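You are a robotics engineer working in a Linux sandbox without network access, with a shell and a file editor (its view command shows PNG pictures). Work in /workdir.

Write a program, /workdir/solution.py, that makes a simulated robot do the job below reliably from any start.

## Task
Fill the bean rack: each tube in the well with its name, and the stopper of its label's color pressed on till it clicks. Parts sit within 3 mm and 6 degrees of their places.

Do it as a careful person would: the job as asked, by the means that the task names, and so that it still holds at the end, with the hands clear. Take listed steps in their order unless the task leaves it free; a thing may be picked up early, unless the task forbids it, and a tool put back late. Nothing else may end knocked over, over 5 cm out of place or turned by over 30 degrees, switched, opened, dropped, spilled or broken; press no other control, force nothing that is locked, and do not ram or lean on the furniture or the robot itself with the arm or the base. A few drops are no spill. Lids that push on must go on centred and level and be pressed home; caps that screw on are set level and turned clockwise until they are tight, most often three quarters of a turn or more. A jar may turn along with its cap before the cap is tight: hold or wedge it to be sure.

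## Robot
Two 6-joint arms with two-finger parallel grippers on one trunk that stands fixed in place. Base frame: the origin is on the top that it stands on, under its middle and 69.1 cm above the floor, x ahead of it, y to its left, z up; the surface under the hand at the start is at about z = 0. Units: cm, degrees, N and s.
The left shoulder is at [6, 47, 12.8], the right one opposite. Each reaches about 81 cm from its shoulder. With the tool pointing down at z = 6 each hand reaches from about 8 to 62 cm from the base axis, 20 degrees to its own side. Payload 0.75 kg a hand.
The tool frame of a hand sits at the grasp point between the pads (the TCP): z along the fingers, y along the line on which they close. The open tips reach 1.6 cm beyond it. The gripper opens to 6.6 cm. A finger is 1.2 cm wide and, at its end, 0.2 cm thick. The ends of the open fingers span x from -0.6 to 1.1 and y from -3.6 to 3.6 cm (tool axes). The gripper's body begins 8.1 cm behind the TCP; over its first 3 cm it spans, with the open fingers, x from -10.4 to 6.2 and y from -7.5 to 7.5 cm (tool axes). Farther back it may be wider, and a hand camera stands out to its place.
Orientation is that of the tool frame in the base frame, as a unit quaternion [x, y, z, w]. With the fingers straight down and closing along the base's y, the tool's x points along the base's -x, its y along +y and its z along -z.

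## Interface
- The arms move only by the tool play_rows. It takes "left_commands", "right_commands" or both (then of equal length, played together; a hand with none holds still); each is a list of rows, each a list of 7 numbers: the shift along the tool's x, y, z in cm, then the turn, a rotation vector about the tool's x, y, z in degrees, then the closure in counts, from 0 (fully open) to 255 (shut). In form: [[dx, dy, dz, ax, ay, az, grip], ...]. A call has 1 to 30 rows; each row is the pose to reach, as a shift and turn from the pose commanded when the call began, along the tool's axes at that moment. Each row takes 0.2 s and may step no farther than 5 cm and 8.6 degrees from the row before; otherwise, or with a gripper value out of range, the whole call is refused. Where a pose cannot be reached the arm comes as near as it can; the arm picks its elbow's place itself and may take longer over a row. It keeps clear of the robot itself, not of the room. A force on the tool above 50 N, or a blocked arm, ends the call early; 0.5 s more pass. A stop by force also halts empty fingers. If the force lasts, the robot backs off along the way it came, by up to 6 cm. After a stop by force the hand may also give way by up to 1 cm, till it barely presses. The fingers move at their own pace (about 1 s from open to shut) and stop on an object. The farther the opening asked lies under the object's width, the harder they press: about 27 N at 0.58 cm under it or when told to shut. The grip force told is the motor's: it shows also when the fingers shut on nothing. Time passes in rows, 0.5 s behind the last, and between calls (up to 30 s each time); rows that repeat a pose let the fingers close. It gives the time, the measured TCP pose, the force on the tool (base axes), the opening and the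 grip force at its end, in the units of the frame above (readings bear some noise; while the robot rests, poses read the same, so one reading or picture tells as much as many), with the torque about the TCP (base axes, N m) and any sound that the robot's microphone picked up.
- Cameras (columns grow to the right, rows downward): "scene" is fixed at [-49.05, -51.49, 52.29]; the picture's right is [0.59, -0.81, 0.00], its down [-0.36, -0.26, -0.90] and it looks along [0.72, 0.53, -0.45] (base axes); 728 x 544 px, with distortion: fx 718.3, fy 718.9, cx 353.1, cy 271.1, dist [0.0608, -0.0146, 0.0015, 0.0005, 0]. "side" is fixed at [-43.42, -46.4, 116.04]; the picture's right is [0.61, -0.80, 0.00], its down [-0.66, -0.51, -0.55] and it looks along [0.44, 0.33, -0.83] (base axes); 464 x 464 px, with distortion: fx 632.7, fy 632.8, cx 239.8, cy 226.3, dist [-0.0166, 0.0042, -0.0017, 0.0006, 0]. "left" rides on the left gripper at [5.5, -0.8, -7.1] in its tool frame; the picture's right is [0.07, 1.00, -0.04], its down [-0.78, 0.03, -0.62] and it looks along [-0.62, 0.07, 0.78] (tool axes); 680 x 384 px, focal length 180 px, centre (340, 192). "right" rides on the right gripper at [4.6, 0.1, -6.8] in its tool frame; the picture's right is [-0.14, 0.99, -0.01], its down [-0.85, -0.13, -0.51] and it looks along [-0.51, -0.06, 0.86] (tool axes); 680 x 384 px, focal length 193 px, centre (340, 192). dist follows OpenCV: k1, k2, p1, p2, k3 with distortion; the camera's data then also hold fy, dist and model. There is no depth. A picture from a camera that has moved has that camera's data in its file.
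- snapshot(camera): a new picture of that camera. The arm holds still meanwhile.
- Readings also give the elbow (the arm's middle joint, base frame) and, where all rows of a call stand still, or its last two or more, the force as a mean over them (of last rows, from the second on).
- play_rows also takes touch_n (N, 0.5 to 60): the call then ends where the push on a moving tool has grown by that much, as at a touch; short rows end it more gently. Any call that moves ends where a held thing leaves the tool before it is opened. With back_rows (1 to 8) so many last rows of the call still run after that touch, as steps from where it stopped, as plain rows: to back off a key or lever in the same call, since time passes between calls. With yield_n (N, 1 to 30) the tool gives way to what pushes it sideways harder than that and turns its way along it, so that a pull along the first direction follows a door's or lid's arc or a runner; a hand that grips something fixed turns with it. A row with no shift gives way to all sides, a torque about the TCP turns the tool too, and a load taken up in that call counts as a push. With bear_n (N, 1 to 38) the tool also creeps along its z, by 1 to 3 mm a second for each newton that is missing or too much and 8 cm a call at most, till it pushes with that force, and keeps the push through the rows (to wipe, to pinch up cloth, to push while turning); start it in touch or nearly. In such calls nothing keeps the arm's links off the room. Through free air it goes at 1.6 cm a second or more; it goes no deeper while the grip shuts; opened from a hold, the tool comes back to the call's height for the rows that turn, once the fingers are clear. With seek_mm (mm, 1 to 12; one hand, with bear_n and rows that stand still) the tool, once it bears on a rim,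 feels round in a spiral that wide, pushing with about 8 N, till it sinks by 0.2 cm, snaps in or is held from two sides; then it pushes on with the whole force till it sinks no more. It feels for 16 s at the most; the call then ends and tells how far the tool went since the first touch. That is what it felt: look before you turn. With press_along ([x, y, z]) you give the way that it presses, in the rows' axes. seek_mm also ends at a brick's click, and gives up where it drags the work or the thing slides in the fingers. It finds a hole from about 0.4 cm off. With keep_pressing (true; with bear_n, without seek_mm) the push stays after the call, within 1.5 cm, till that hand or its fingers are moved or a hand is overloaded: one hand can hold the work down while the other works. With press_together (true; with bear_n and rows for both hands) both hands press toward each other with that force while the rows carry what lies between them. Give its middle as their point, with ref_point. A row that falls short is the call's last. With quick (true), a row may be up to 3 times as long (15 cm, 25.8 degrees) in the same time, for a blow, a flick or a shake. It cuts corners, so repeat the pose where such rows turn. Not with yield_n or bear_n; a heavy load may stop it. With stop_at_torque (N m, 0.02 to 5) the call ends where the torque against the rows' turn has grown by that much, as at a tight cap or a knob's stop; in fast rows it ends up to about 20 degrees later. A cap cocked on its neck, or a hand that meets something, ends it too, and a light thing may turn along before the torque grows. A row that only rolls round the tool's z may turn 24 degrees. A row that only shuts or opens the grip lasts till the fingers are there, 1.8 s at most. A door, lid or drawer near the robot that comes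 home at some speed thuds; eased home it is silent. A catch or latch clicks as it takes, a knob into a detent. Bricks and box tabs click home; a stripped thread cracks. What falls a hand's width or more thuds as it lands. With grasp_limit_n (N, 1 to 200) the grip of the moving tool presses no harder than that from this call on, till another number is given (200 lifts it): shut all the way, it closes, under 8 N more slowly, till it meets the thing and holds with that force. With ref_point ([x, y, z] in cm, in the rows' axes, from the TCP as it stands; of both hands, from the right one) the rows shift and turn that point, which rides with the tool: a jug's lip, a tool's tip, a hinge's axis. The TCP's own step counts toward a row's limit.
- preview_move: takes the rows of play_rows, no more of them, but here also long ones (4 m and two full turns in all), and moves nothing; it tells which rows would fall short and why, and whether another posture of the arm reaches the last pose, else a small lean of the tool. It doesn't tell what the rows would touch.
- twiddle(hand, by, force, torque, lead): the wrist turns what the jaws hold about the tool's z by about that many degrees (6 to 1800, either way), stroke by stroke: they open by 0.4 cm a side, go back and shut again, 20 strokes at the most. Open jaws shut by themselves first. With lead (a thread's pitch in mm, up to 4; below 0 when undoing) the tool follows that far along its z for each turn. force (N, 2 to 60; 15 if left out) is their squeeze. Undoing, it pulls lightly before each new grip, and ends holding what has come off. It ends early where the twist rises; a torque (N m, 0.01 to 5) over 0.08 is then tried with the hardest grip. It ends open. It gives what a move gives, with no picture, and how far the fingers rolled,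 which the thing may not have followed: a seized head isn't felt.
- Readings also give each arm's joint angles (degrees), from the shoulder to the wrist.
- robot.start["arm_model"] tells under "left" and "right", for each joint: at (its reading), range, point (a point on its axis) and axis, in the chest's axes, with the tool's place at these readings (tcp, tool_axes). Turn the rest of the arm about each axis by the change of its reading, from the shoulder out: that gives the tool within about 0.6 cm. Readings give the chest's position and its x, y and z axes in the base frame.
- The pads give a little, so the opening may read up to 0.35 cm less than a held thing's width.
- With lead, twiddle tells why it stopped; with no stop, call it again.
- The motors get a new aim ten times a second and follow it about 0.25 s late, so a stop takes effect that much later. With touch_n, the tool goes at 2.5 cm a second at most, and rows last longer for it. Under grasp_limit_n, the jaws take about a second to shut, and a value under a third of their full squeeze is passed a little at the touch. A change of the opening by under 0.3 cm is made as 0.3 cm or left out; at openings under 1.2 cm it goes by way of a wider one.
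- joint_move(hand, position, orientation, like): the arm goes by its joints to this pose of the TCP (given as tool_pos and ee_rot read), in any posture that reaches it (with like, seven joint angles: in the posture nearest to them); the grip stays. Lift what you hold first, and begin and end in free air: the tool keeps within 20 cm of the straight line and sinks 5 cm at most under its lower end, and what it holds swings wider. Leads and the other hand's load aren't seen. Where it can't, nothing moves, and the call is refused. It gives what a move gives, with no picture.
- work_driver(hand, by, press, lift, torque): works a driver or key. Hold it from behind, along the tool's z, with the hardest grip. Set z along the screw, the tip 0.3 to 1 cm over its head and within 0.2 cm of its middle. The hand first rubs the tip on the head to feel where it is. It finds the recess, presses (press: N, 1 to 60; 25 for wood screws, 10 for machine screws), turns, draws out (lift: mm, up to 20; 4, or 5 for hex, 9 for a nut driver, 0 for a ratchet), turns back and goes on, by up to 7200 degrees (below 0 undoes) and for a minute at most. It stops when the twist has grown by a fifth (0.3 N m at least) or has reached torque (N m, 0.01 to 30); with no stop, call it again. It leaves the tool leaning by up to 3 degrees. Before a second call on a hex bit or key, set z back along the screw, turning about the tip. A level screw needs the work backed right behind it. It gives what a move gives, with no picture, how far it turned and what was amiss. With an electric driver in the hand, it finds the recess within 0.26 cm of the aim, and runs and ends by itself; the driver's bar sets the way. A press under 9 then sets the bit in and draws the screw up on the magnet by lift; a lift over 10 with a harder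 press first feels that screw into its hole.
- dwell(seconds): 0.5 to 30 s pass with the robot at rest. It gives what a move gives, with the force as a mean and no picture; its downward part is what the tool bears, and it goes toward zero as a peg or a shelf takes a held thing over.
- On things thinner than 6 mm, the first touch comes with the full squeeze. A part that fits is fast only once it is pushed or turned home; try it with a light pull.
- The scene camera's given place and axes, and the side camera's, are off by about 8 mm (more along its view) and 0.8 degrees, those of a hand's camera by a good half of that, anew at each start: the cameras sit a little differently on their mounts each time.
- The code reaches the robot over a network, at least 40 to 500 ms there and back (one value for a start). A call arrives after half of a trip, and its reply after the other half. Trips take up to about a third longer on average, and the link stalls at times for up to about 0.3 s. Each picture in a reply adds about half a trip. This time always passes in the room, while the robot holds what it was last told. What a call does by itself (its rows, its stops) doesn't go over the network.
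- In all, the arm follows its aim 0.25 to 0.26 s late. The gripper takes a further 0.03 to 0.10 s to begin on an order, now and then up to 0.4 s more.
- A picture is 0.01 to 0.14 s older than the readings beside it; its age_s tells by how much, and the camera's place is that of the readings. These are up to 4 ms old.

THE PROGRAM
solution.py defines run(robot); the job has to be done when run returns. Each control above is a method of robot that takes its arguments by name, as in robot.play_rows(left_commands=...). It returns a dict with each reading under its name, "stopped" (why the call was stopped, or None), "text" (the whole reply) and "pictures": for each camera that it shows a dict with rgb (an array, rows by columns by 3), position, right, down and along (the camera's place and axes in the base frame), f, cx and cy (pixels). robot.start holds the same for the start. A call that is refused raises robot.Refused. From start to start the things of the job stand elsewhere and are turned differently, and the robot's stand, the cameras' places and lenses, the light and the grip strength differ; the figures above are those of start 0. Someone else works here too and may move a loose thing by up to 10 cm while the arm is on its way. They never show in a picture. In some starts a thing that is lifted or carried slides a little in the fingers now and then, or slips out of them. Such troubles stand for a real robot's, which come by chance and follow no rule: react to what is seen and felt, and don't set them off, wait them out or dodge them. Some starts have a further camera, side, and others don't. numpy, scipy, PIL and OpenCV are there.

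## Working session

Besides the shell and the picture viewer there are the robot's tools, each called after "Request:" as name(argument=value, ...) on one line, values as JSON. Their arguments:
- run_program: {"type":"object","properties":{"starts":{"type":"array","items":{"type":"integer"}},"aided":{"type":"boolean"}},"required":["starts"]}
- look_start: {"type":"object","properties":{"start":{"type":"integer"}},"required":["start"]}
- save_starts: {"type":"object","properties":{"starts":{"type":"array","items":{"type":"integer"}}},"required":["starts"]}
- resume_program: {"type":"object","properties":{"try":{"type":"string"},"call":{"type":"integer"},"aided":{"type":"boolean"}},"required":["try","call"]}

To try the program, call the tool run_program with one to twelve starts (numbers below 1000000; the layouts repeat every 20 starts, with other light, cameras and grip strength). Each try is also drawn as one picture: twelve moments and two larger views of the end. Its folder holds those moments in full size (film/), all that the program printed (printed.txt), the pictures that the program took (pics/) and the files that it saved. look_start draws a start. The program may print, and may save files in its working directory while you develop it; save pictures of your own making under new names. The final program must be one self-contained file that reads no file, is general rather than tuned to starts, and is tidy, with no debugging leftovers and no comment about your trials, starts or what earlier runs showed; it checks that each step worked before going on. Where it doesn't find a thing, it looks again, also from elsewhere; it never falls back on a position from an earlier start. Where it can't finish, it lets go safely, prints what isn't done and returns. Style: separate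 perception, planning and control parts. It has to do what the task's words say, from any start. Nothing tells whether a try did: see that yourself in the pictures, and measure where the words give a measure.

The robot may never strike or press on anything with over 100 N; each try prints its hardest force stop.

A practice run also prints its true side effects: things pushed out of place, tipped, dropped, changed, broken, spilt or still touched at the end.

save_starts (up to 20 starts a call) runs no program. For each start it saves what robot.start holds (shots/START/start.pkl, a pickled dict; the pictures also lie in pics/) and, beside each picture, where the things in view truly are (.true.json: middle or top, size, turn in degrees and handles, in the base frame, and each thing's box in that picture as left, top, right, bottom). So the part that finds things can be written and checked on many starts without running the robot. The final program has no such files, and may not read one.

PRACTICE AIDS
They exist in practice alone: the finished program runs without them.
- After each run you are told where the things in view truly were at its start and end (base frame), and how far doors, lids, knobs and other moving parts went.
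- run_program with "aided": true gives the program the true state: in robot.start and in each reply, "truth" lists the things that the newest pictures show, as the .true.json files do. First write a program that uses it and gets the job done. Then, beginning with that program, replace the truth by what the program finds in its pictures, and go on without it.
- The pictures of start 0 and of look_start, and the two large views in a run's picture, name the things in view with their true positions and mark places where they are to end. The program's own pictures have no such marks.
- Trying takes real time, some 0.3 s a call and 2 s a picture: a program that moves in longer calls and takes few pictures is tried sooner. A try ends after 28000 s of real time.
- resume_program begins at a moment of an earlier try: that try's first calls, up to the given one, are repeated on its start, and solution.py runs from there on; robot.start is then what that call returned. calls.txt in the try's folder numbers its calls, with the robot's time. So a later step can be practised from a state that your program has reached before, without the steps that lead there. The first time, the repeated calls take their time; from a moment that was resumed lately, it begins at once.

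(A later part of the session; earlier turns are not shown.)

```bash
cd /workdir && cat src/f_job.py
```

```text
from e_arm import *  # DEV

# =============================================================================
# Control: the job
# =============================================================================

class Job:
    """Looks, picks the next part, carries it to its seat, checks, and looks anew after every setback."""

    # Poses of the left hand, mirrored for the right one: x, y, z, heading and lean.
    PARK = (27, 42, 32, -15, 0)
    LOOKOUTS = (((40, 9, 31, -35, 25), (24, 8, 32, -10, 12), (13, 22, 32, -30, 0), (32, 22, 32, -125, 10),
                 (50, 26, 31, -80, 15), (38, 30, 32, 5, 15)),
                ((30, 28, 32, -60, 20), (14, 14, 32, -60, 10), (33, 4, 31, -70, 25), (46, 16, 31, -20, 25),
                 (42, 22, 31, -140, 5), (24, 24, 32, 40, 5)))
    MOST_STEPS, MOST_SETBACKS = 60, 16
    MOST_SETBACKS = 5  # DEV2

    def __init__(self, robot):
        start = robot.start
        kinematics = {hand: Kinematics(start["arm_model"][hand], np.round(start["chest position"], 1)) for hand in HANDS}
        self.link, self.sight = Link(robot), Perception(start["pictures"], kinematics)
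        self.world = self.sight.world
        self.arms = {hand: Arm(self.link, hand, kinematics[hand], self.world) for hand in HANDS}
        self.planner = Planner(self.world, self.sight.clutter, self.arms)
        self.clicked, self.attempts, self.misfits = set(), collections.Counter(), set()

    # ---- moving

    def travel(self, arm, goal):
        legs = self.planner.route(arm.hand, arm.pose, goal, self.planner.outline(arm.opening, arm.part))
        if legs is None:
            raise Setback(f"the {arm.hand} hand finds no free way")
        stopped = arm.follow(legs, stride=2.5 if arm.part else 3.5)
        self.check_hold(arm)
        if stopped or norm(arm.pose.pos - goal.pos) > 2.5:
            raise Setback(f"the {arm.hand} hand did not arrive: {stopped}")

    def step(self, arm, goal, **options):
        """A short straight move. Returns why it was stopped, or None."""
        leg = self.planner.line(arm.hand, arm.pose, goal)
        if leg is None:
            raise Setback(f"the {arm.hand} hand cannot reach that far")
        stopped = arm.follow([leg], stride=1.2, **options)
        self.check_hold(arm)
        return stopped

    def settle(self, arm, goal, within=0.1):
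        """Go to a pose in free air, and again till the hand stands near enough over it."""
        for _ in range(5):
            if self.step(arm, goal):
                raise Setback(f"the {arm.hand} hand met something")
            miss = arm.pose.pos - goal.pos
            if norm(miss[:2]) < within and abs(miss[2]) < 2 * within:
                break
            if norm(miss) > 0.9:
                raise Setback(f"the {arm.hand} hand is held back")

    def rise(self, arm, height):
        poses = self.planner.climb(arm.hand, arm.pose, arm.pose.pos[2] + height)[1:]
        if poses:
            arm.follow([self.planner.joints(arm.hand, poses)[0]], stride=1.5)
        self.check_hold(arm)

    def check_hold(self, arm):
        part = arm.part
        if part and arm.opening < 2.2:
            arm.part = part.hold = None
            part.known = False
            raise Setback(f"the {part} slipped out of the fingers")

    def posture(self, arm, x, y, z, heading, lean):
        side = 1 if arm.hand == "left" else -1
        return Pose(np.array([x, side * y, z], float), tool_axes(math.radians(side * heading), math.radians(lean)))

    def park(self, arm):
        goal = self.posture(arm, *self.PARK)
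        if arm.part:
            lean = math.degrees(math.atan2(-arm.pose.axes[2, 0], -arm.pose.axes[2, 2]))
            goal = self.posture(arm, 34, 38, 37, self.PARK[3], lean)
        if norm(arm.pose.pos - goal.pos) > 3:
            self.travel(arm, goal)

    def make_way_for(self, arm):
        for other in self.arms.values():
            if other is not arm:
                self.park(other)

    # ---- looking

    def survey(self):
        """Look the whole table over, from more places if need be, and bring the world up to date."""
        shots = []
        for arm in self.arms.values():
            if not arm.part and arm.opening_asked < FULL_OPENING:
                self.rise(arm, 6)
                arm.open_to(FULL_OPENING)
        arms = sorted(self.arms.values(), key=lambda arm: arm.pose.pos[2] + (arm.hand == "left"))
        self.park(arms[0])
        for lookouts in self.LOOKOUTS:
            for arm in arms[::-1]:
                for lookout in () if arm.part else lookouts:
                    pose = self.posture(arm, *lookout)
                    if self.planner.route(arm.hand, arm.pose, pose, self.planner.outline(arm.opening)):
                        self.travel(arm, pose)
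                        shots.append(self.link.shot(arm.hand))
                self.park(arm)
            if self.sight.take_in([self.link.shot(name) for name in self.sight.fixed_cameras] + shots):
                break

    def look(self, arm, wanted=(), fixed=False):
        """Take a picture from the hand, and from a fixed camera if asked. A setback if things are not where they were."""
        shots = [self.link.shot(name) for name in [arm.hand] + self.sight.fixed_cameras[:fixed]]
        seen, gone = self.sight.follow(shots, arm.part, arm.pose)
        self.report(arm, list(wanted), gone)  # DEV2
        for part in gone + [part for part in wanted if part not in seen]:
            raise Setback(f"the {part} is not where it was")

    def undone(self):
        return [part for part in self.world.parts[1:]
                if not self.sight.seated(part) or part.kind == "stopper" and part not in self.clicked]

    # ---- handling

    def pick(self, arm, part, axes):
        world, planner = self.world, self.planner

        def grip():
            return planner.grip(part, planner.grip_point(part, world.pose(part)), axes)

        clear = 5.0 if part.kind == "tube" else 3.2
        self.travel(arm, planner.climb(arm.hand, grip().raised(clear), world.table + 15)[-1])
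        self.look(arm)
        self.travel(arm, grip().raised(clear))
        world.loosen(part, [0.2, 0.2, 0.01, 0.001, 0.001, 0.001])
        self.look(arm, [part])
        self.settle(arm, grip().raised(0.4), within=0.3)
        self.step(arm, grip())
        self.look(arm, [part])
        arm.open_to(0.0)
        width = 2 * part.radius * world.scale[0]
        debug("   grip", round(arm.opening - width, 2), (arm.pose.pos - grip().pos).round(2))  # DEV2
        if not width - 0.6 < arm.opening < width + 0.3:
            arm.open_to(RELEASE_OPENING)
            raise Setback(f"the fingers did not get hold of the {part}")
        hold = arm.pose.inverse() @ world.pose(part)
        arm.part, part.hold = part, hold.shifted(-planner.grip_point(part, hold) * [0, 1, 0])
        self.rise(arm, 2.5)
        self.look(arm)

    def holding_at(self, part, foot, axes):
        """The tool pose, with about these axes, at which the held part is upright with its foot here."""
        axes = turn_onto(axes @ part.hold.axes[:, 2], UP) @ axes
        return Pose(foot - axes @ part.hold.pos, axes)

    def let_go(self, arm, pose, spread):
        part = arm.part
        arm.part = part.hold = None
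        self.world.put(part, pose, spread)
        arm.open_to(RELEASE_OPENING)
        self.rise(arm, 6.0 if part.kind == "tube" else 4.5)
        arm.open_to(FULL_OPENING)

    def insert(self, arm, axes):
        """Lower the held part into its seat; where it lands on the rim, lift it, look again and try anew."""
        world, part = self.world, arm.part
        onto = self.sight.seat(part)[1]
        depth = (RACK_HEIGHT - WELL_FLOOR if part.kind == "tube" else PLUG_DEPTH) * world.scale[2]

        def over_rim(height):
            return self.holding_at(part, self.sight.seat(part)[0], axes).raised(depth + height)

        self.travel(arm, self.planner.climb(arm.hand, over_rim(2.0), over_rim(5.0).pos[2])[-1])
        self.look(arm, [world.rack], fixed=True)
        for nudge in ((0, 0), (0, 0), (0.2, 0), (-0.2, 0), (0, 0.2), (0, -0.2)):
            shift = axes[:, :2] @ nudge * [1, 1, 0]
            self.settle(arm, over_rim(1.0), within=0.3)
            self.look(arm, [world.rack], fixed=True)
            self.settle(arm, over_rim(0.4).shifted(shift))
            inside = over_rim(-min(depth, 1.0)).shifted(shift)
            stopped = self.step(arm, inside, touch_n=30)
            debug("   in", (arm.pose.pos - inside.pos).round(2), arm.force)  # DEV2
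            if not stopped and arm.pose.pos[2] < inside.pos[2] + 0.45:
                return over_rim(-depth).shifted(shift)
            self.rise(arm, 1.5)
        self.misfits.add(part)
        raise Setback(f"the {part} does not go into the {onto}")

    def jostled(self):
        """Work at the rack may have pushed it, and what stands in it, a little."""
        self.world.loosen(self.world.rack, [0.15, 0.15, 0.001, 0.0001, 0.0001, 0.01])
        for part in self.world.parts[1:]:
            if self.sight.seated(part):
                self.world.loosen(part, [0.15, 0.15, 0.02, 0.002, 0.002, 0.001])

    def seat_tube(self, arm, axes):
        tube = arm.part
        bottom = self.insert(arm, axes).raised(-0.1)
        self.step(arm, bottom, touch_n=30)
        debug("   down", (arm.pose.pos - bottom.pos).round(2), arm.force)  # DEV2
        self.let_go(arm, Pose(self.sight.seat(tube)[0], np.eye(3)), [0.05, 0.05, 0.1, 0.005, 0.005, 0.001])
        self.jostled()
        self.look(arm, [tube, self.world.rack], fixed=True)

    def seat_stopper(self, arm, axes):
        stopper, clicks = arm.part, self.link.clicks
        self.insert(arm, axes)
        if self.link.clicks > clicks or arm.bear_down((6, 12, 18)):
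            self.clicked.add(stopper)
        self.let_go(arm, Pose(self.sight.seat(stopper)[0], np.eye(3)), [0.05, 0.05, 0.15, 0.03, 0.03, 0.001])
        self.jostled()
        self.look(arm, [stopper], fixed=True)

    def press_home(self, stopper):
        """Press on a stopper with shut fingers till it clicks."""
        hand, pose = self.planner.press(stopper)
        if not pose:
            raise Setback(f"no hand gets at the {stopper}")
        arm = self.arms[hand]
        offset = pose.pos - self.world.point(stopper, CAP_TOP * UP)
        self.make_way_for(arm)
        self.travel(arm, pose.raised(3.5))
        self.look(arm, [stopper])
        pose = Pose(self.world.point(stopper, CAP_TOP * UP) + offset, pose.axes)
        arm.open_to(0.0)
        self.settle(arm, pose.raised(0.5))
        clicks = self.link.clicks
        self.step(arm, pose.raised(-0.15), touch_n=30)
        if self.link.clicks > clicks or arm.bear_down((8, 15, 21, 27, 32, 36, 40, 44)):
            self.clicked.add(stopper)
        self.rise(arm, 3.5)
        arm.open_to(FULL_OPENING)
        self.jostled()
        self.look(arm, [stopper], fixed=True)
        if stopper not in self.clicked:
            self.misfits.add(stopper)
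            raise Setback(f"the {stopper} did not click")

    def set_down(self, arm, spot, axes):
        """Put the held part on the table: upright, or on its side where it is half turned over."""
        world, part = self.world, arm.part

        def resting():
            axis = axes @ part.hold.axes[:, 2]
            if axis[2] > 0.7:
                return self.holding_at(part, spot, axes)
            level = turn_onto(axis, unit(axis * [1, 1, 0])) @ axes
            return Pose(spot + part.radius * world.scale[0] * UP - level @ self.planner.grip_point(part, part.hold), level)

        self.travel(arm, resting().raised(4.0))
        self.look(arm, fixed=True)
        self.settle(arm, resting().raised(0.6), within=0.3)
        self.step(arm, resting().raised(-0.1), touch_n=30)
        self.let_go(arm, resting() @ part.hold, [0.4, 0.4, 0.04, 0.005, 0.005, 0.05])
        self.look(arm, [part])

    def deliver(self, arm, way):
        if way.spot is not None:
            self.set_down(arm, way.spot, way.place_axes)
        elif arm.part.kind == "tube":
            self.seat_tube(arm, way.place_axes)
        else:
            self.seat_stopper(arm, way.place_axes)

    def unload(self, arm, may_seat):
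        """Bring a part that a setback has left in the hand to its seat, or else to a free spot."""
        way = self.planner.way_on(arm.hand, arm.part, self.sight.seat(arm.part) if may_seat else None)
        if not way:
            raise Setback(f"there is no room to put the {arm.part} down")
        debug("unload", arm.part, way.cost, way.spot)  # DEV2
        self.make_way_for(arm)
        self.deliver(arm, way)

    def carry(self, part, way):
        arm = self.arms[way.hand]
        debug(part, way.hand, "cost %.1f" % way.cost, "lean", round(math.degrees(math.asin(-way.place_axes[2, 0]))), way.spot, "t", self.link.reading["t"])  # DEV2
        self.attempts[part] += 1
        self.make_way_for(arm)
        self.pick(arm, part, way.pick.axes)
        self.clicked.discard(part)
        self.misfits.discard(part)
        self.deliver(arm, way)

    def ready(self, part):
        """Whether a part's seat is known and waits for it."""
        return bool(self.sight.wells and self.sight.names) and (part.kind == "tube" or self.sight.seated(self.sight.seat(part)[1]))

    def advance(self):
        """Do the next step: tubes first, then their stoppers."""
        for arm in self.arms.values():
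            if arm.part:
                self.attempts[arm.part] += 1
                return self.unload(arm, self.ready(arm.part) and arm.part not in self.misfits and self.attempts[arm.part] % 4)
        parts = [part for part in self.undone() if part.known and self.ready(part)]
        for part in parts:
            if self.sight.seated(part) and part not in self.misfits:
                return self.press_home(part)
        options = []
        for kind in ("tube", "stopper"):
            for part in parts:
                ways = self.planner.ways(part, *self.sight.seat(part)) if part.kind == kind else []
                if ways:
                    options.append((part, ways[max(self.attempts[part] - 1, 0) % len(ways)]))
            if any(self.attempts[part] < 4 for part, _ in options):
                break
        if not options:
            raise Setback("nothing that is left to do can be seen and reached")
        return self.carry(*min(options, key=lambda option: self.effort(*option)))

    def effort(self, part, way):
        """Far-leaning carries go while the rack is empty, cramped and stubborn ones last; else the hand that is out goes on."""
        return (max(way.cost, 6.0) - 2 * (way.place_axes[2, 0] < -0.45) + (self.arms[way.hand].pose.pos[2] > 28)
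                + 20 * max(self.attempts[part] - 2, 0))

    def work(self):
        setbacks, surveyed = 0, False
        for _ in range(self.MOST_STEPS):
            try:
                if not surveyed:
                    self.survey()
                    surveyed = True
                    if not self.undone():
                        return
                self.advance()
                surveyed = bool(self.undone())
            except Setback as setback:
                print(f"Setback: {setback}.")
                setbacks, surveyed = setbacks + 1, False
                if setbacks >= self.MOST_SETBACKS:
                    return

    def finish(self):
        """Put down whatever is still held, and take the hands away."""
        for arm in sorted(self.arms.values(), key=lambda arm: arm.pose.pos[2]):
            try:
                if arm.part:
                    self.unload(arm, may_seat=False)
                self.park(arm)
            except Setback as setback:
                print(f"Setback: {setback}.")


def run(robot):
    job = Job(robot)
    job.work()
    job.finish()
    print("Not done: " + ", ".join(map(str, job.undone())) if job.undone() else "The bean rack is filled.")
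```

```bash
cd /workdir && cat src/b_see.py
```

```text
from a_kin import *  # DEV

# =============================================================================
# The parts, in cm at their usual size; the width and the height scale are measured
# =============================================================================

NAMES = ("JAVA", "DECAF", "KENYA", "PERU")
COLOURS = ("blue", "yellow", "red", "green")

TUBE_RADIUS, TUBE_HEIGHT = 1.75, 8.8
BAND_RADIUS, BAND_LOW, BAND_HIGH = 1.69, 3.45, 5.9
RIM_RADIUS, RIM_WIDTH = 1.66, 0.22
CAP_RADIUS, CAP_LOW, CAP_HIGH, CAP_TOP = 1.93, 0.75, 2.28, 2.4
PLUG_RADIUS, PLUG_DEPTH = 1.5, 0.8
RACK_HALF = np.array([12.5, 4.5])
RACK_HEIGHT, WELL_FLOOR = 3.2, 0.58
WELL_ALONG, WELL_ACROSS, WELL_RADIUS = np.array([-9.0, -3.0, 3.0, 9.0]), 1.4, 1.85
CARD_ACROSS, CARD_HALF = -2.72, np.array([2.72, 1.24])

MAST_RADIUS, BASE_RADIUS = 5.2, 9.0

# One finger of the shut gripper in tool axes: its hull, and three straight edges (point, direction, stretch).
FINGER_HULL = np.array([[0.8, 0, 1.6], [0.8, 0.2, 1.6], [-0.2, 0, 1.6], [2.7, 2.5, -4.7], [2.7, 0.5, -4.7],
                        [2.9, 2.7, -6.2], [2.9, 0.5, -6.2], [-3.6, 0.7, -8.0], [-3.6, 2.7, -8.0],
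                        [1.5, 0.7, -8.0], [1.5, 2.7, -8.0]])
FINGER_EDGES = (([0.778, 0.0, 1.6], [-1.0, 0.0, 0.0], (0.2, 0.8)),
                ([-0.198, 0.0, 1.6], [-0.361, 0.1, -1.0], (0.3, 3.0)),
                ([0.778, 0.17, 1.6], [-0.204, -0.437, 1.0], (-2.5, -0.3)))


@functools.lru_cache(maxsize=64)
def hand_balls(opening):
    """Balls (x, y, z, radius) in tool axes that outline the fingers, the gripper's body and the wrist."""
    balls = [(5.3, y, -7.0, 1.0) for y in (-0.8, 0.8)] + [(0, 0, z, 5.0) for z in (-15, -20)]
    for back, side in itertools.product((0, 1.2, 2.4, 3.6, 4.9, 6.3, 7.8), (-1, 1)):
        xs = np.linspace(-0.2 - 0.36 * back, 0.8 + 0.28 * back, 3)
        ys = opening / 2 + np.array([0.1 * back, min(0.25 + 0.39 * back, 2.7)])
        balls += [(x, side * y, 1.6 - back, 0.0) for x in xs for y in ys]
    balls += [(x, y, -9.6, 1.5) for x in np.linspace(-8.9, 4.7, 8) for y in np.linspace(-6, 6, 7)]
    return np.array(balls)


def arm_balls(kinematics, q, tool, balls):
    """Middles and radii, in the base frame, of these balls on the tool, then of the forearm and the upper arm."""
    joints = kinematics.chain(q)[2][..., [4, 2, 1], :]
    shares = np.vstack([np.linspace([1, 0, 0], [0, 1, 0], 8), np.linspace([0, 1, 0], [0, 0, 1], 7)[1:]])
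    on_tool = tool.pos[..., None, :] + balls[:, :3] @ tool.axes.swapaxes(-1, -2)
    return np.concatenate([on_tool, shares @ joints], axis=-2), np.r_[balls[:, 3], [4.2] * 7, [5.0] * 7]


# =============================================================================
# Perception: single pictures
# =============================================================================

def sample(image, uv):
    """Image values at sub-pixel places of any array shape."""
    flat = np.nan_to_num(uv.reshape(-1, 2)).astype(np.float32)
    padded = np.zeros((-(-max(len(flat), 1) // 1024) * 1024, 2), np.float32)
    padded[:len(flat)] = flat
    out = cv2.remap(image, padded.reshape(-1, 1024, 2), None, cv2.INTER_LINEAR, borderMode=cv2.BORDER_REPLICATE)
    return out.reshape((len(padded),) + image.shape[2:])[:len(flat)].reshape(uv.shape[:-1] + image.shape[2:])


def disc(radius):
    size = 2 * int(radius) + 1
    return cv2.getStructuringElement(cv2.MORPH_ELLIPSE, (size, size))


def peak(score, offsets):
    """Sub-sample place and height of the highest score in each row; 0 high where it lies at an end."""
    best = score.argmax(axis=1)
    k, rows = np.clip(best, 1, len(offsets) - 2), np.arange(len(score))
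    a, b, c = score[rows, k - 1], score[rows, k], score[rows, k + 1]
    fine = np.clip(0.5 * (c - a) / np.maximum(2 * b - a - c, 1e-9), -0.5, 0.5)
    return offsets[k] + fine * (offsets[1] - offsets[0]), np.where(best == k, b, 0.0)


class View:
    """A picture as a pinhole camera. Its told pose is corrected by a shift and a turn about the pivot."""

    def __init__(self, name, picture):
        self.name = name
        self.focal = np.array([picture["f"], picture.get("fy", picture["f"])], float)
        self.centre = np.array([picture["cx"], picture["cy"]], float) - 0.5
        rgb = np.ascontiguousarray(picture["rgb"], np.uint8)
        self.size = np.array(rgb.shape[1::-1])
        if picture.get("dist") is not None:
            lens = np.array([[self.focal[0], 0, self.centre[0]], [0, self.focal[1], self.centre[1]], [0, 0, 1]])
            maps = cv2.initUndistortRectifyMap(lens, np.array(picture["dist"], float), None, lens,
                                               rgb.shape[1::-1], cv2.CV_32FC1)
            rgb = cv2.remap(rgb, *maps, cv2.INTER_CUBIC, borderMode=cv2.BORDER_REPLICATE)
        self.sharp = rgb
        self.rgb = cv2.GaussianBlur(rgb.astype(np.float32), (0, 0), 0.6)
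        self.told_pos = np.array(picture["position"], float)
        self.told_axes = Rotation.from_matrix(np.array([picture[k] for k in ("right", "down", "along")]).T).as_matrix()
        self.pos, self.axes, self.pivot = self.told_pos, self.told_axes, self.told_pos
        self.error, self.jitter, self.joints = np.zeros(6), np.zeros(6), None
        self.clear = np.ones(rgb.shape[:2], np.uint8)
        self.table = np.array([170.0, 125.0, 85.0])

    def correct(self, error):
        turn = rot(error[3:])
        self.error = error
        self.pos = self.pivot + error[:3] + turn @ (self.told_pos - self.pivot)
        self.axes = turn @ self.told_axes

    def project(self, points):
        local = (points - self.pos) @ self.axes
        return local[..., :2] / np.maximum(local[..., 2:], 1e-3) * self.focal + self.centre

    def rays(self, uv):
        flat = (uv - self.centre) / self.focal
        return unit(np.concatenate([flat, np.ones_like(flat[..., :1])], axis=-1) @ self.axes.T)

    def on_level(self, uv, z):
        rays = self.rays(uv)
        return self.pos + rays * (z - self.pos[2]) / np.minimum(rays[..., 2:], -1e-3)

    def shows(self, uv, border=2):
        """Whether these pixels lie in the picture and clear of the robot."""
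        inside = ((uv >= border) & (uv <= self.size - 1 - border)).all(axis=-1)
        index = np.where(inside[..., None], uv + 0.5, 0).astype(int)
        return inside & (self.clear[index[..., 1], index[..., 0]] > 0)

    def cover(self, middles, radii):
        """Leave out the pixels behind these balls."""
        ways = middles - self.pos
        depths = ways @ self.axes[:, 2]
        ahead = depths > 0.35 * np.linalg.norm(ways, axis=1)
        sizes = np.maximum(radii, 0.6) * self.focal[0] / np.maximum(depths, 1)
        for uv, size in zip(self.project(middles)[ahead], sizes[ahead]):
            cv2.circle(self.clear, (round(uv[0]), round(uv[1])), round(size), 0, -1)

    def learn_table(self):
        """Take the table's colour as the most usual one over the work area."""
        grid = np.stack(np.meshgrid(np.arange(5, 60, 1.0), np.arange(-38, 38, 1.0), [0.0]), -1).reshape(-1, 3)
        uv = self.project(grid)
        colours = sample(self.rgb, uv[self.shows(uv)])
        if len(colours) > 50:
            self.table = np.median(colours[colours[:, 0] >= 0.65 * np.percentile(colours[:, 0], 85)], axis=0)

    def bare_table(self):
        """Pixels that show nothing but the table."""
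        logs = np.log(cv2.GaussianBlur(self.rgb, (0, 0), 0.8) + 6) - np.log(self.table + 6).astype(np.float32)
        warm, rich, lit = logs[..., 0] - logs[..., 1], logs[..., 1] - logs[..., 2], logs.mean(axis=-1)
        rough = cv2.morphologyEx(lit, cv2.MORPH_GRADIENT, disc(1))
        alike = (np.hypot(warm / 0.1, rich / 0.16) < 1) & (lit > -0.45) & (lit < 0.45) & (rough < 0.16)
        return cv2.morphologyEx(alike.astype(np.uint8), cv2.MORPH_OPEN, disc(2)) & self.clear

    def tint(self, colour, rgb):
        """How strongly pixels have one of the four colours: 0 not at all, about 1 on a label."""
        def strength(values):
            logs = np.log(values + 6.0)
            warm, rich = logs[..., 0] - logs[..., 1], logs[..., 1] - logs[..., 2]
            if colour == "red":
                return (warm - 0.5 * abs(rich - 0.25) - 0.4) / 0.4
            if colour == "yellow":
                return (np.minimum(rich, 1.5) - abs(warm - 0.25) - 0.4) / 0.45
            if colour == "green":
                return (np.minimum(np.minimum(rich, 0.5 * rich), 0.3) - warm - 0.1) / 0.35
            return (0.1 - 0.5 * np.maximum(warm, -0.5) - rich) / 0.35

        return np.maximum(strength(rgb) - max(0.0, strength(self.table) + 0.1), 0)


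def probes(kind, middles, axis, eye):
    """Points that should show a part's colour, groups of points that should not, and points that should be dark.

    The middles are those of the coloured drum; the last result is its least breadth as seen.
    """
    sight = unit(eye - middles)
    side = unit(np.cross(axis, sight))
    front = np.cross(side, axis)
    end_on, side_on = (sight * axis).sum(axis=-1, keepdims=True), (sight * front).sum(axis=-1, keepdims=True)
    if kind == "stopper":
        breadth = CAP_RADIUS * abs(end_on) + (CAP_TOP - CAP_LOW) / 2 * side_on
        frame = np.stack([CAP_RADIUS * side, breadth * np.cross(sight, side), sight], axis=1)
        inside = arc(0.6, 0, 0, 2 * math.pi, 6)[0]
        outside = arc(1.45, 0, 0, 2 * math.pi, 8)[0].reshape(2, 2, 2, 3).transpose(1, 0, 2, 3).reshape(2, 4, 3)
        dark = np.zeros((0, 3))
    else:
        breadth = (BAND_HIGH - BAND_LOW) / 2 * side_on
        frame = np.stack([front, side, np.broadcast_to(axis, side.shape)], axis=1)
        inside = np.vstack([arc(BAND_RADIUS, height, -1.2, 1.2, 3)[0] for height in (-0.75, 0, 0.75)])
        outside = np.array([arc(BAND_RADIUS, height, -1, 1, 2)[0] for height in (-2.3, 2.1)] + [[[0, -2.6, 0], [0, 2.6, 0]]])
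        dark = np.vstack([arc(BAND_RADIUS, height, -1, 1, 2)[0] for height in (-2.9, -3.7)])
    return [middles[:, None] + points.reshape(-1, 3) @ frame for points in (inside, outside, dark)], len(outside), 2 * breadth[:, 0]


def arc(radius, height, first, last, count):
    """Points on a level arc, with its directions."""
    angles = first + (last - first) * (np.arange(count) + 0.5) / count
    c, s = np.cos(angles), np.sin(angles)
    return np.c_[radius * c, radius * s, np.full(count, height)], np.c_[-s, c, 0 * c] * np.sign(last - first)


def line(start, end, count, trim=0.12):
    """Points on a straight edge, with its directions."""
    start, end = np.asarray(start, float), np.asarray(end, float)
    steps = np.linspace(trim, 1 - trim, count)[:, None]
    return start + steps * (end - start), np.tile(unit(end - start), (count, 1))


def drum_edges(eye, radius, low, high, lid):
    """Outline of an upright drum (with lid) or of its wall alone, counter-clockwise as the eye sees it."""
    facing, away = math.atan2(eye[1], eye[0]), math.hypot(eye[0], eye[1])
    if away <= 1.05 * radius:
        return [arc(radius, high, 0, 2 * math.pi, 28)] if lid else []
    half = math.acos(radius / away)
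    ends = [radius * np.array([math.cos(a), math.sin(a), 0]) for a in (facing - half, facing + half)]
    edges = [arc(radius, low, facing - half, facing + half, 12),
             line(ends[1] + low * UP, ends[1] + high * UP, 3, 0.25),
             line(ends[0] + high * UP, ends[0] + low * UP, 3, 0.25)]
    if lid and eye[2] > high:
        return edges + [arc(radius, high, facing + half, facing - half + 2 * math.pi, 14)]
    return edges + [arc(radius, high, facing + 0.9 * half, facing - 0.9 * half, 10)]


def rack_edges(eye):
    corners = np.array([[-1, -1], [1, -1], [1, 1], [-1, 1], [-1, -1]])
    cards, block = [], []
    for a, b in zip(corners, corners[1:]):
        long_side = a[1] == b[1]
        for along in WELL_ALONG:
            middle = np.array([along, CARD_ACROSS])
            cards.append(line([*(middle + a * CARD_HALF), RACK_HEIGHT], [*(middle + b * CARD_HALF), RACK_HEIGHT],
                              4 if long_side else 3, 0.18))
        outward = (a + b) / 2
        level = 0.0 if eye[:2] @ outward > RACK_HALF @ abs(outward) else RACK_HEIGHT
        block.append(line([*(a * RACK_HALF), level], [*(b * RACK_HALF), level], 20 if long_side else 9, 0.05))
    return {"card": cards, "block": block}


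def pierces(eye, points, low, high, radius=None, ends=(0, 1)):
    """Whether the lines from the eye to the points meet a box, or an upright drum within it."""
    way = points - eye + 1e-9
    first, second = (low - eye) / way, (high - eye) / way
    enter, leave = np.minimum(first, second).max(axis=-1), np.maximum(first, second).min(axis=-1)
    if radius:
        square = (way[..., :2] ** 2).sum(axis=-1)
        nearest = -(way[..., :2] @ eye[:2]) / square
        chord = np.sqrt(np.maximum(nearest ** 2 - (eye[:2] @ eye[:2] - radius ** 2) / square, 0))
        enter, leave = np.maximum(enter, nearest - chord), np.minimum(leave, nearest + chord)
    return np.maximum(enter, ends[0]) < np.minimum(leave, ends[1])


def stopper_edges(eye):
    """The joint outline of a stopper's head and plug."""
    drums, edges = [(CAP_RADIUS, CAP_LOW, CAP_HIGH), (PLUG_RADIUS, 0.1, CAP_LOW)], []
    for (radius, low, high), (other, *levels) in zip(drums, drums[::-1]):
        flip = np.array([1, -1, -1]) if eye[2] < low else np.ones(3)
        outline = drum_edges(eye * flip, radius, *sorted((low * flip[2], high * flip[2])), True)
        points, directions = (np.vstack(column) * flip for column in zip(*outline))
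        free = ~pierces(eye, points, [-9, -9, levels[0] - 0.05], [9, 9, levels[1] + 0.05], other + 0.1, (0, 2))
        edges.append((points[free], directions[free]))
    return edges


def model_edges(kind, eye):
    """The edges that a part shows to an eye in its own frame, by the sort of edge."""
    if kind == "rack":
        groups = rack_edges(eye)
    elif kind == "stopper":
        groups = {"paint": stopper_edges(eye)}
    else:
        groups = {"paint": drum_edges(eye, BAND_RADIUS, BAND_LOW, BAND_HIGH, False),
                  "rim": [arc(RIM_RADIUS, TUBE_HEIGHT, 0, 2 * math.pi, 28)] if eye[2] > TUBE_HEIGHT else []}
    return {sort: [np.vstack(column) for column in zip(*edges)] for sort, edges in groups.items() if edges}


def edge_scores(view, sort, colour, uv, normals, offsets, width):
    """How much the picture looks like this sort of edge, at offsets along each outward normal."""
    def at(shift):
        return sample(view.rgb, uv[:, None] + (offsets + np.reshape(shift, (-1, 1)))[..., None] * normals[:, None])

    if sort == "rim":
        gap = np.maximum(width, 1.6)
        inner, outer, *middle = (np.log(at(s) + 20.0) @ [-0.6, 0, 1] for s in (-gap, gap, -0.3 * width, 0.0, 0.3 * width))
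        return 2.2 * (np.mean(middle, axis=0) - np.maximum(inner, outer))
    step = (at(0.6) - at(-0.6)) / view.table.max()
    inner, outer = at(-1.6), at(1.6)
    if sort == "paint":
        within, beyond = view.tint(colour, inner), view.tint(colour, at(2.2))
        gate = np.clip(3 * (within - 1.8 * beyond - 0.15), 0, 1)
        return 1.5 * np.linalg.norm(step, axis=-1) * gate
    contrast = np.log((outer.mean(axis=-1) + 8) / (inner.mean(axis=-1) + 8))
    sign = -1.0 if sort == "card" else 1.0
    return np.maximum(sign * step.mean(axis=-1), 0) * np.clip(6 * (sign * contrast - 0.2), 0, 1) * 1.5


def fit_mount(views, opening):
    """Where a hand's camera truly sits: the shift that lays the finger edges on their image.

    The views are given in tool axes. Fingers stay dark in all of them while the room changes.
    """
    view = views[0]
    image = np.mean([v.rgb.max(axis=2) for v in views], axis=0)
    points, directions = [], []
    for side in (-1, 1):
        for start, direction, stretch in FINGER_EDGES:
            steps = np.linspace(*stretch, 8)[:, None]
            points.append((np.add(start, [0, opening / 2, 0]) + steps * direction) * [1, side, 1])
            directions.append(np.tile(np.multiply(direction, [side, 1, side]), (8, 1)))
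    points, directions = np.vstack(points), np.vstack(directions)

    def outline(shift):
        uv = view.project(points - shift)
        along = unit(view.project(points + 0.01 * directions - shift) - uv)
        return uv, along[..., ::-1] * [-1, 1]

    steps = np.arange(-1.8, 1.81, 0.1)
    shifts = np.stack(np.meshgrid(steps[7:-7], steps[7:-7], steps), -1).reshape(-1, 1, 3) @ view.axes.T
    uv, normals = outline(shifts)
    soft = np.log(cv2.GaussianBlur(image, (0, 0), 1.5) + 15)
    shift = shifts[(sample(soft, uv + 2 * normals) - sample(soft, uv - 2 * normals)).mean(axis=1).argmax(), 0]
    for reach in (5, 3):
        uv, normals = outline(shift)
        offsets = np.arange(-reach, reach + 0.1, 0.5)
        spots = uv[:, None] + offsets[:, None] * normals[:, None]
        found, height = peak(sample(image, spots + normals[:, None]) - sample(image, spots - normals[:, None]), offsets)
        seen = uv + found[:, None] * normals
        shift = optimize.least_squares(lambda s: np.r_[((outline(s)[0] - seen) * normals).sum(1) * (height > 8), s / 3],
                                       shift, loss="cauchy", f_scale=0.7).x
    return shift


def finger_mask(view, opening):
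    """Pixels that the fingers leave clear, for a view in tool axes."""
    mask = np.ones(view.size[::-1], np.uint8)
    pairs = np.array(list(itertools.combinations(FINGER_HULL + [0, opening / 2, 0], 2)))
    steps = np.linspace(0, 1, 12)[:, None, None]
    cloud = (pairs[:, 0] * steps + pairs[:, 1] * (1 - steps)).reshape(-1, 3)
    for side in (-1, 1):
        points = cloud * [1, side, 1]
        points = points[(points - view.pos) @ view.axes[:, 2] > 0.3]
        cv2.fillConvexPoly(mask, cv2.convexHull(view.project(points).astype(np.int32)), 0)
    return cv2.erode(mask, disc(3))


def level_grid(xs, ys, z):
    return np.stack(np.meshgrid(xs, ys, [z], indexing="ij"), -1)[:, :, 0]


def rack_template(yaw, scale, cell):
    """Paleness of the rack's top with a strip of table around it, where that holds, and where the cards are."""
    steps = np.arange(-round(15.6 / cell) * 3 - 1, round(15.6 / cell) * 3 + 2) * cell / 3
    local = (level_grid(steps, steps, 0) @ rot([0, 0, yaw]))[..., :2] / scale
    along, across = abs(abs(abs(local[..., 0]) - 6) - 3), local[..., 1]
    beyond = (abs(local) - RACK_HALF).max(axis=-1)
    cards = (along < CARD_HALF[0]) & (abs(across - CARD_ACROSS) < CARD_HALF[1])
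    image = np.where(beyond < 0, -0.7, 0.0)
    image[np.hypot(along, across - WELL_ACROSS) < WELL_RADIUS] = -0.8
    image[cards] = 0.5
    return [cv2.resize(a.astype(np.float32), None, fx=1 / 3, fy=1 / 3, interpolation=cv2.INTER_AREA)
            for a in (image, beyond < 1.2, cards)]


def spot_rack(view, level, middle, reach, yaws, scales, cell=0.5):
    """Best match of the rack in a bird's-eye copy of the picture: (score, x, y, yaw, scale)."""
    margin = round(15.6 / cell)
    xs, ys = (m + np.arange(-round(r / cell) - margin, round(r / cell) + margin + 1) * cell
              for m, r in zip(middle, reach))
    fine = [np.linspace(a[0] - cell / 3, a[-1] + cell / 3, 3 * len(a)) for a in (xs, ys)]
    uv = view.project(level_grid(*fine, level))
    pale = np.log((sample(view.rgb, uv) + 8) / (view.table + 8)) @ [0.1, 0.3, 0.6]
    pale = cv2.morphologyEx(np.clip(pale, -0.8, 0.6), cv2.MORPH_CLOSE, disc(1))
    image, shown = (cv2.resize(a.astype(np.float32), (len(ys), len(xs)), interpolation=cv2.INTER_AREA)
                    for a in (pale, view.shows(uv)))
    shown = (shown > 0.99).astype(np.float32)
    best = (-1.0, middle[0], middle[1], yaws[0], 1.0)
    for yaw, scale in itertools.product(yaws, scales):
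        model, mask, cards = rack_template(yaw, scale, cell)
        n, si, sii, sm, smm, sim = (cv2.matchTemplate(shown * image ** i, mask * model ** m, cv2.TM_CCORR)
                                    for i, m in ((0, 0), (1, 0), (2, 0), (0, 1), (0, 2), (1, 1)))
        n = np.maximum(n, 1)
        score = (sim - si * sm / n) / np.sqrt(np.maximum((sii - si * si / n) * (smm - sm * sm / n), 1.0))
        card_area, card_sum = (cv2.matchTemplate(a, cards, cv2.TM_CCORR) for a in (shown, shown * image))
        score *= np.interp(n / mask.sum(), [0.2, 0.4, 0.9], [0, 0.8, 1])
        score *= np.interp(card_sum / np.maximum(card_area, 0.3 * cards.sum()), [-0.05, 0.12], [0.4, 1])
        i, j = np.unravel_index(score.argmax(), score.shape)
        best = max(best, (float(score[i, j]), xs[i + margin], ys[j + margin], yaw, scale))
    return best


@functools.lru_cache(maxsize=None)
def word_image(word, size):
    """A word in plain capitals that fills an image of this size."""
    page = np.zeros((160, 700), np.uint8)
    cv2.putText(page, word, (20, 120), cv2.FONT_HERSHEY_SIMPLEX, 4, 255, 14, cv2.LINE_AA)
    x, y, w, h = cv2.boundingRect(page)
    return cv2.resize(page[y:y + h, x:x + w].astype(np.float32) / 255, size, interpolation=cv2.INTER_AREA)


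def word_scores(ink, widths, heights):
    """How well each name matches somewhere in an upright image of ink."""
    scores = np.full(len(NAMES), -1.0)
    for (i, word), width, height in itertools.product(enumerate(NAMES), widths, heights):
        model = cv2.GaussianBlur(np.pad(word_image(word, (width, height)), 3), (0, 0), 1.2)
        model -= 0.7 * cv2.GaussianBlur(model, (0, 0), 5)
        scores[i] = max(scores[i], cv2.matchTemplate(ink, model, cv2.TM_CCOEFF_NORMED).max())
    return scores


def print_spectrum(ink):
    """The spectrum of the letter-sized detail in an image that repeats from left to right."""
    ink = ndimage.gaussian_filter(ink, 1.0, mode=("nearest", "wrap"))
    ink = ink - ndimage.gaussian_filter1d(ink, 8, axis=1, mode="wrap")
    return np.fft.rfft2(ink / max(norm(ink), 1e-6))
```

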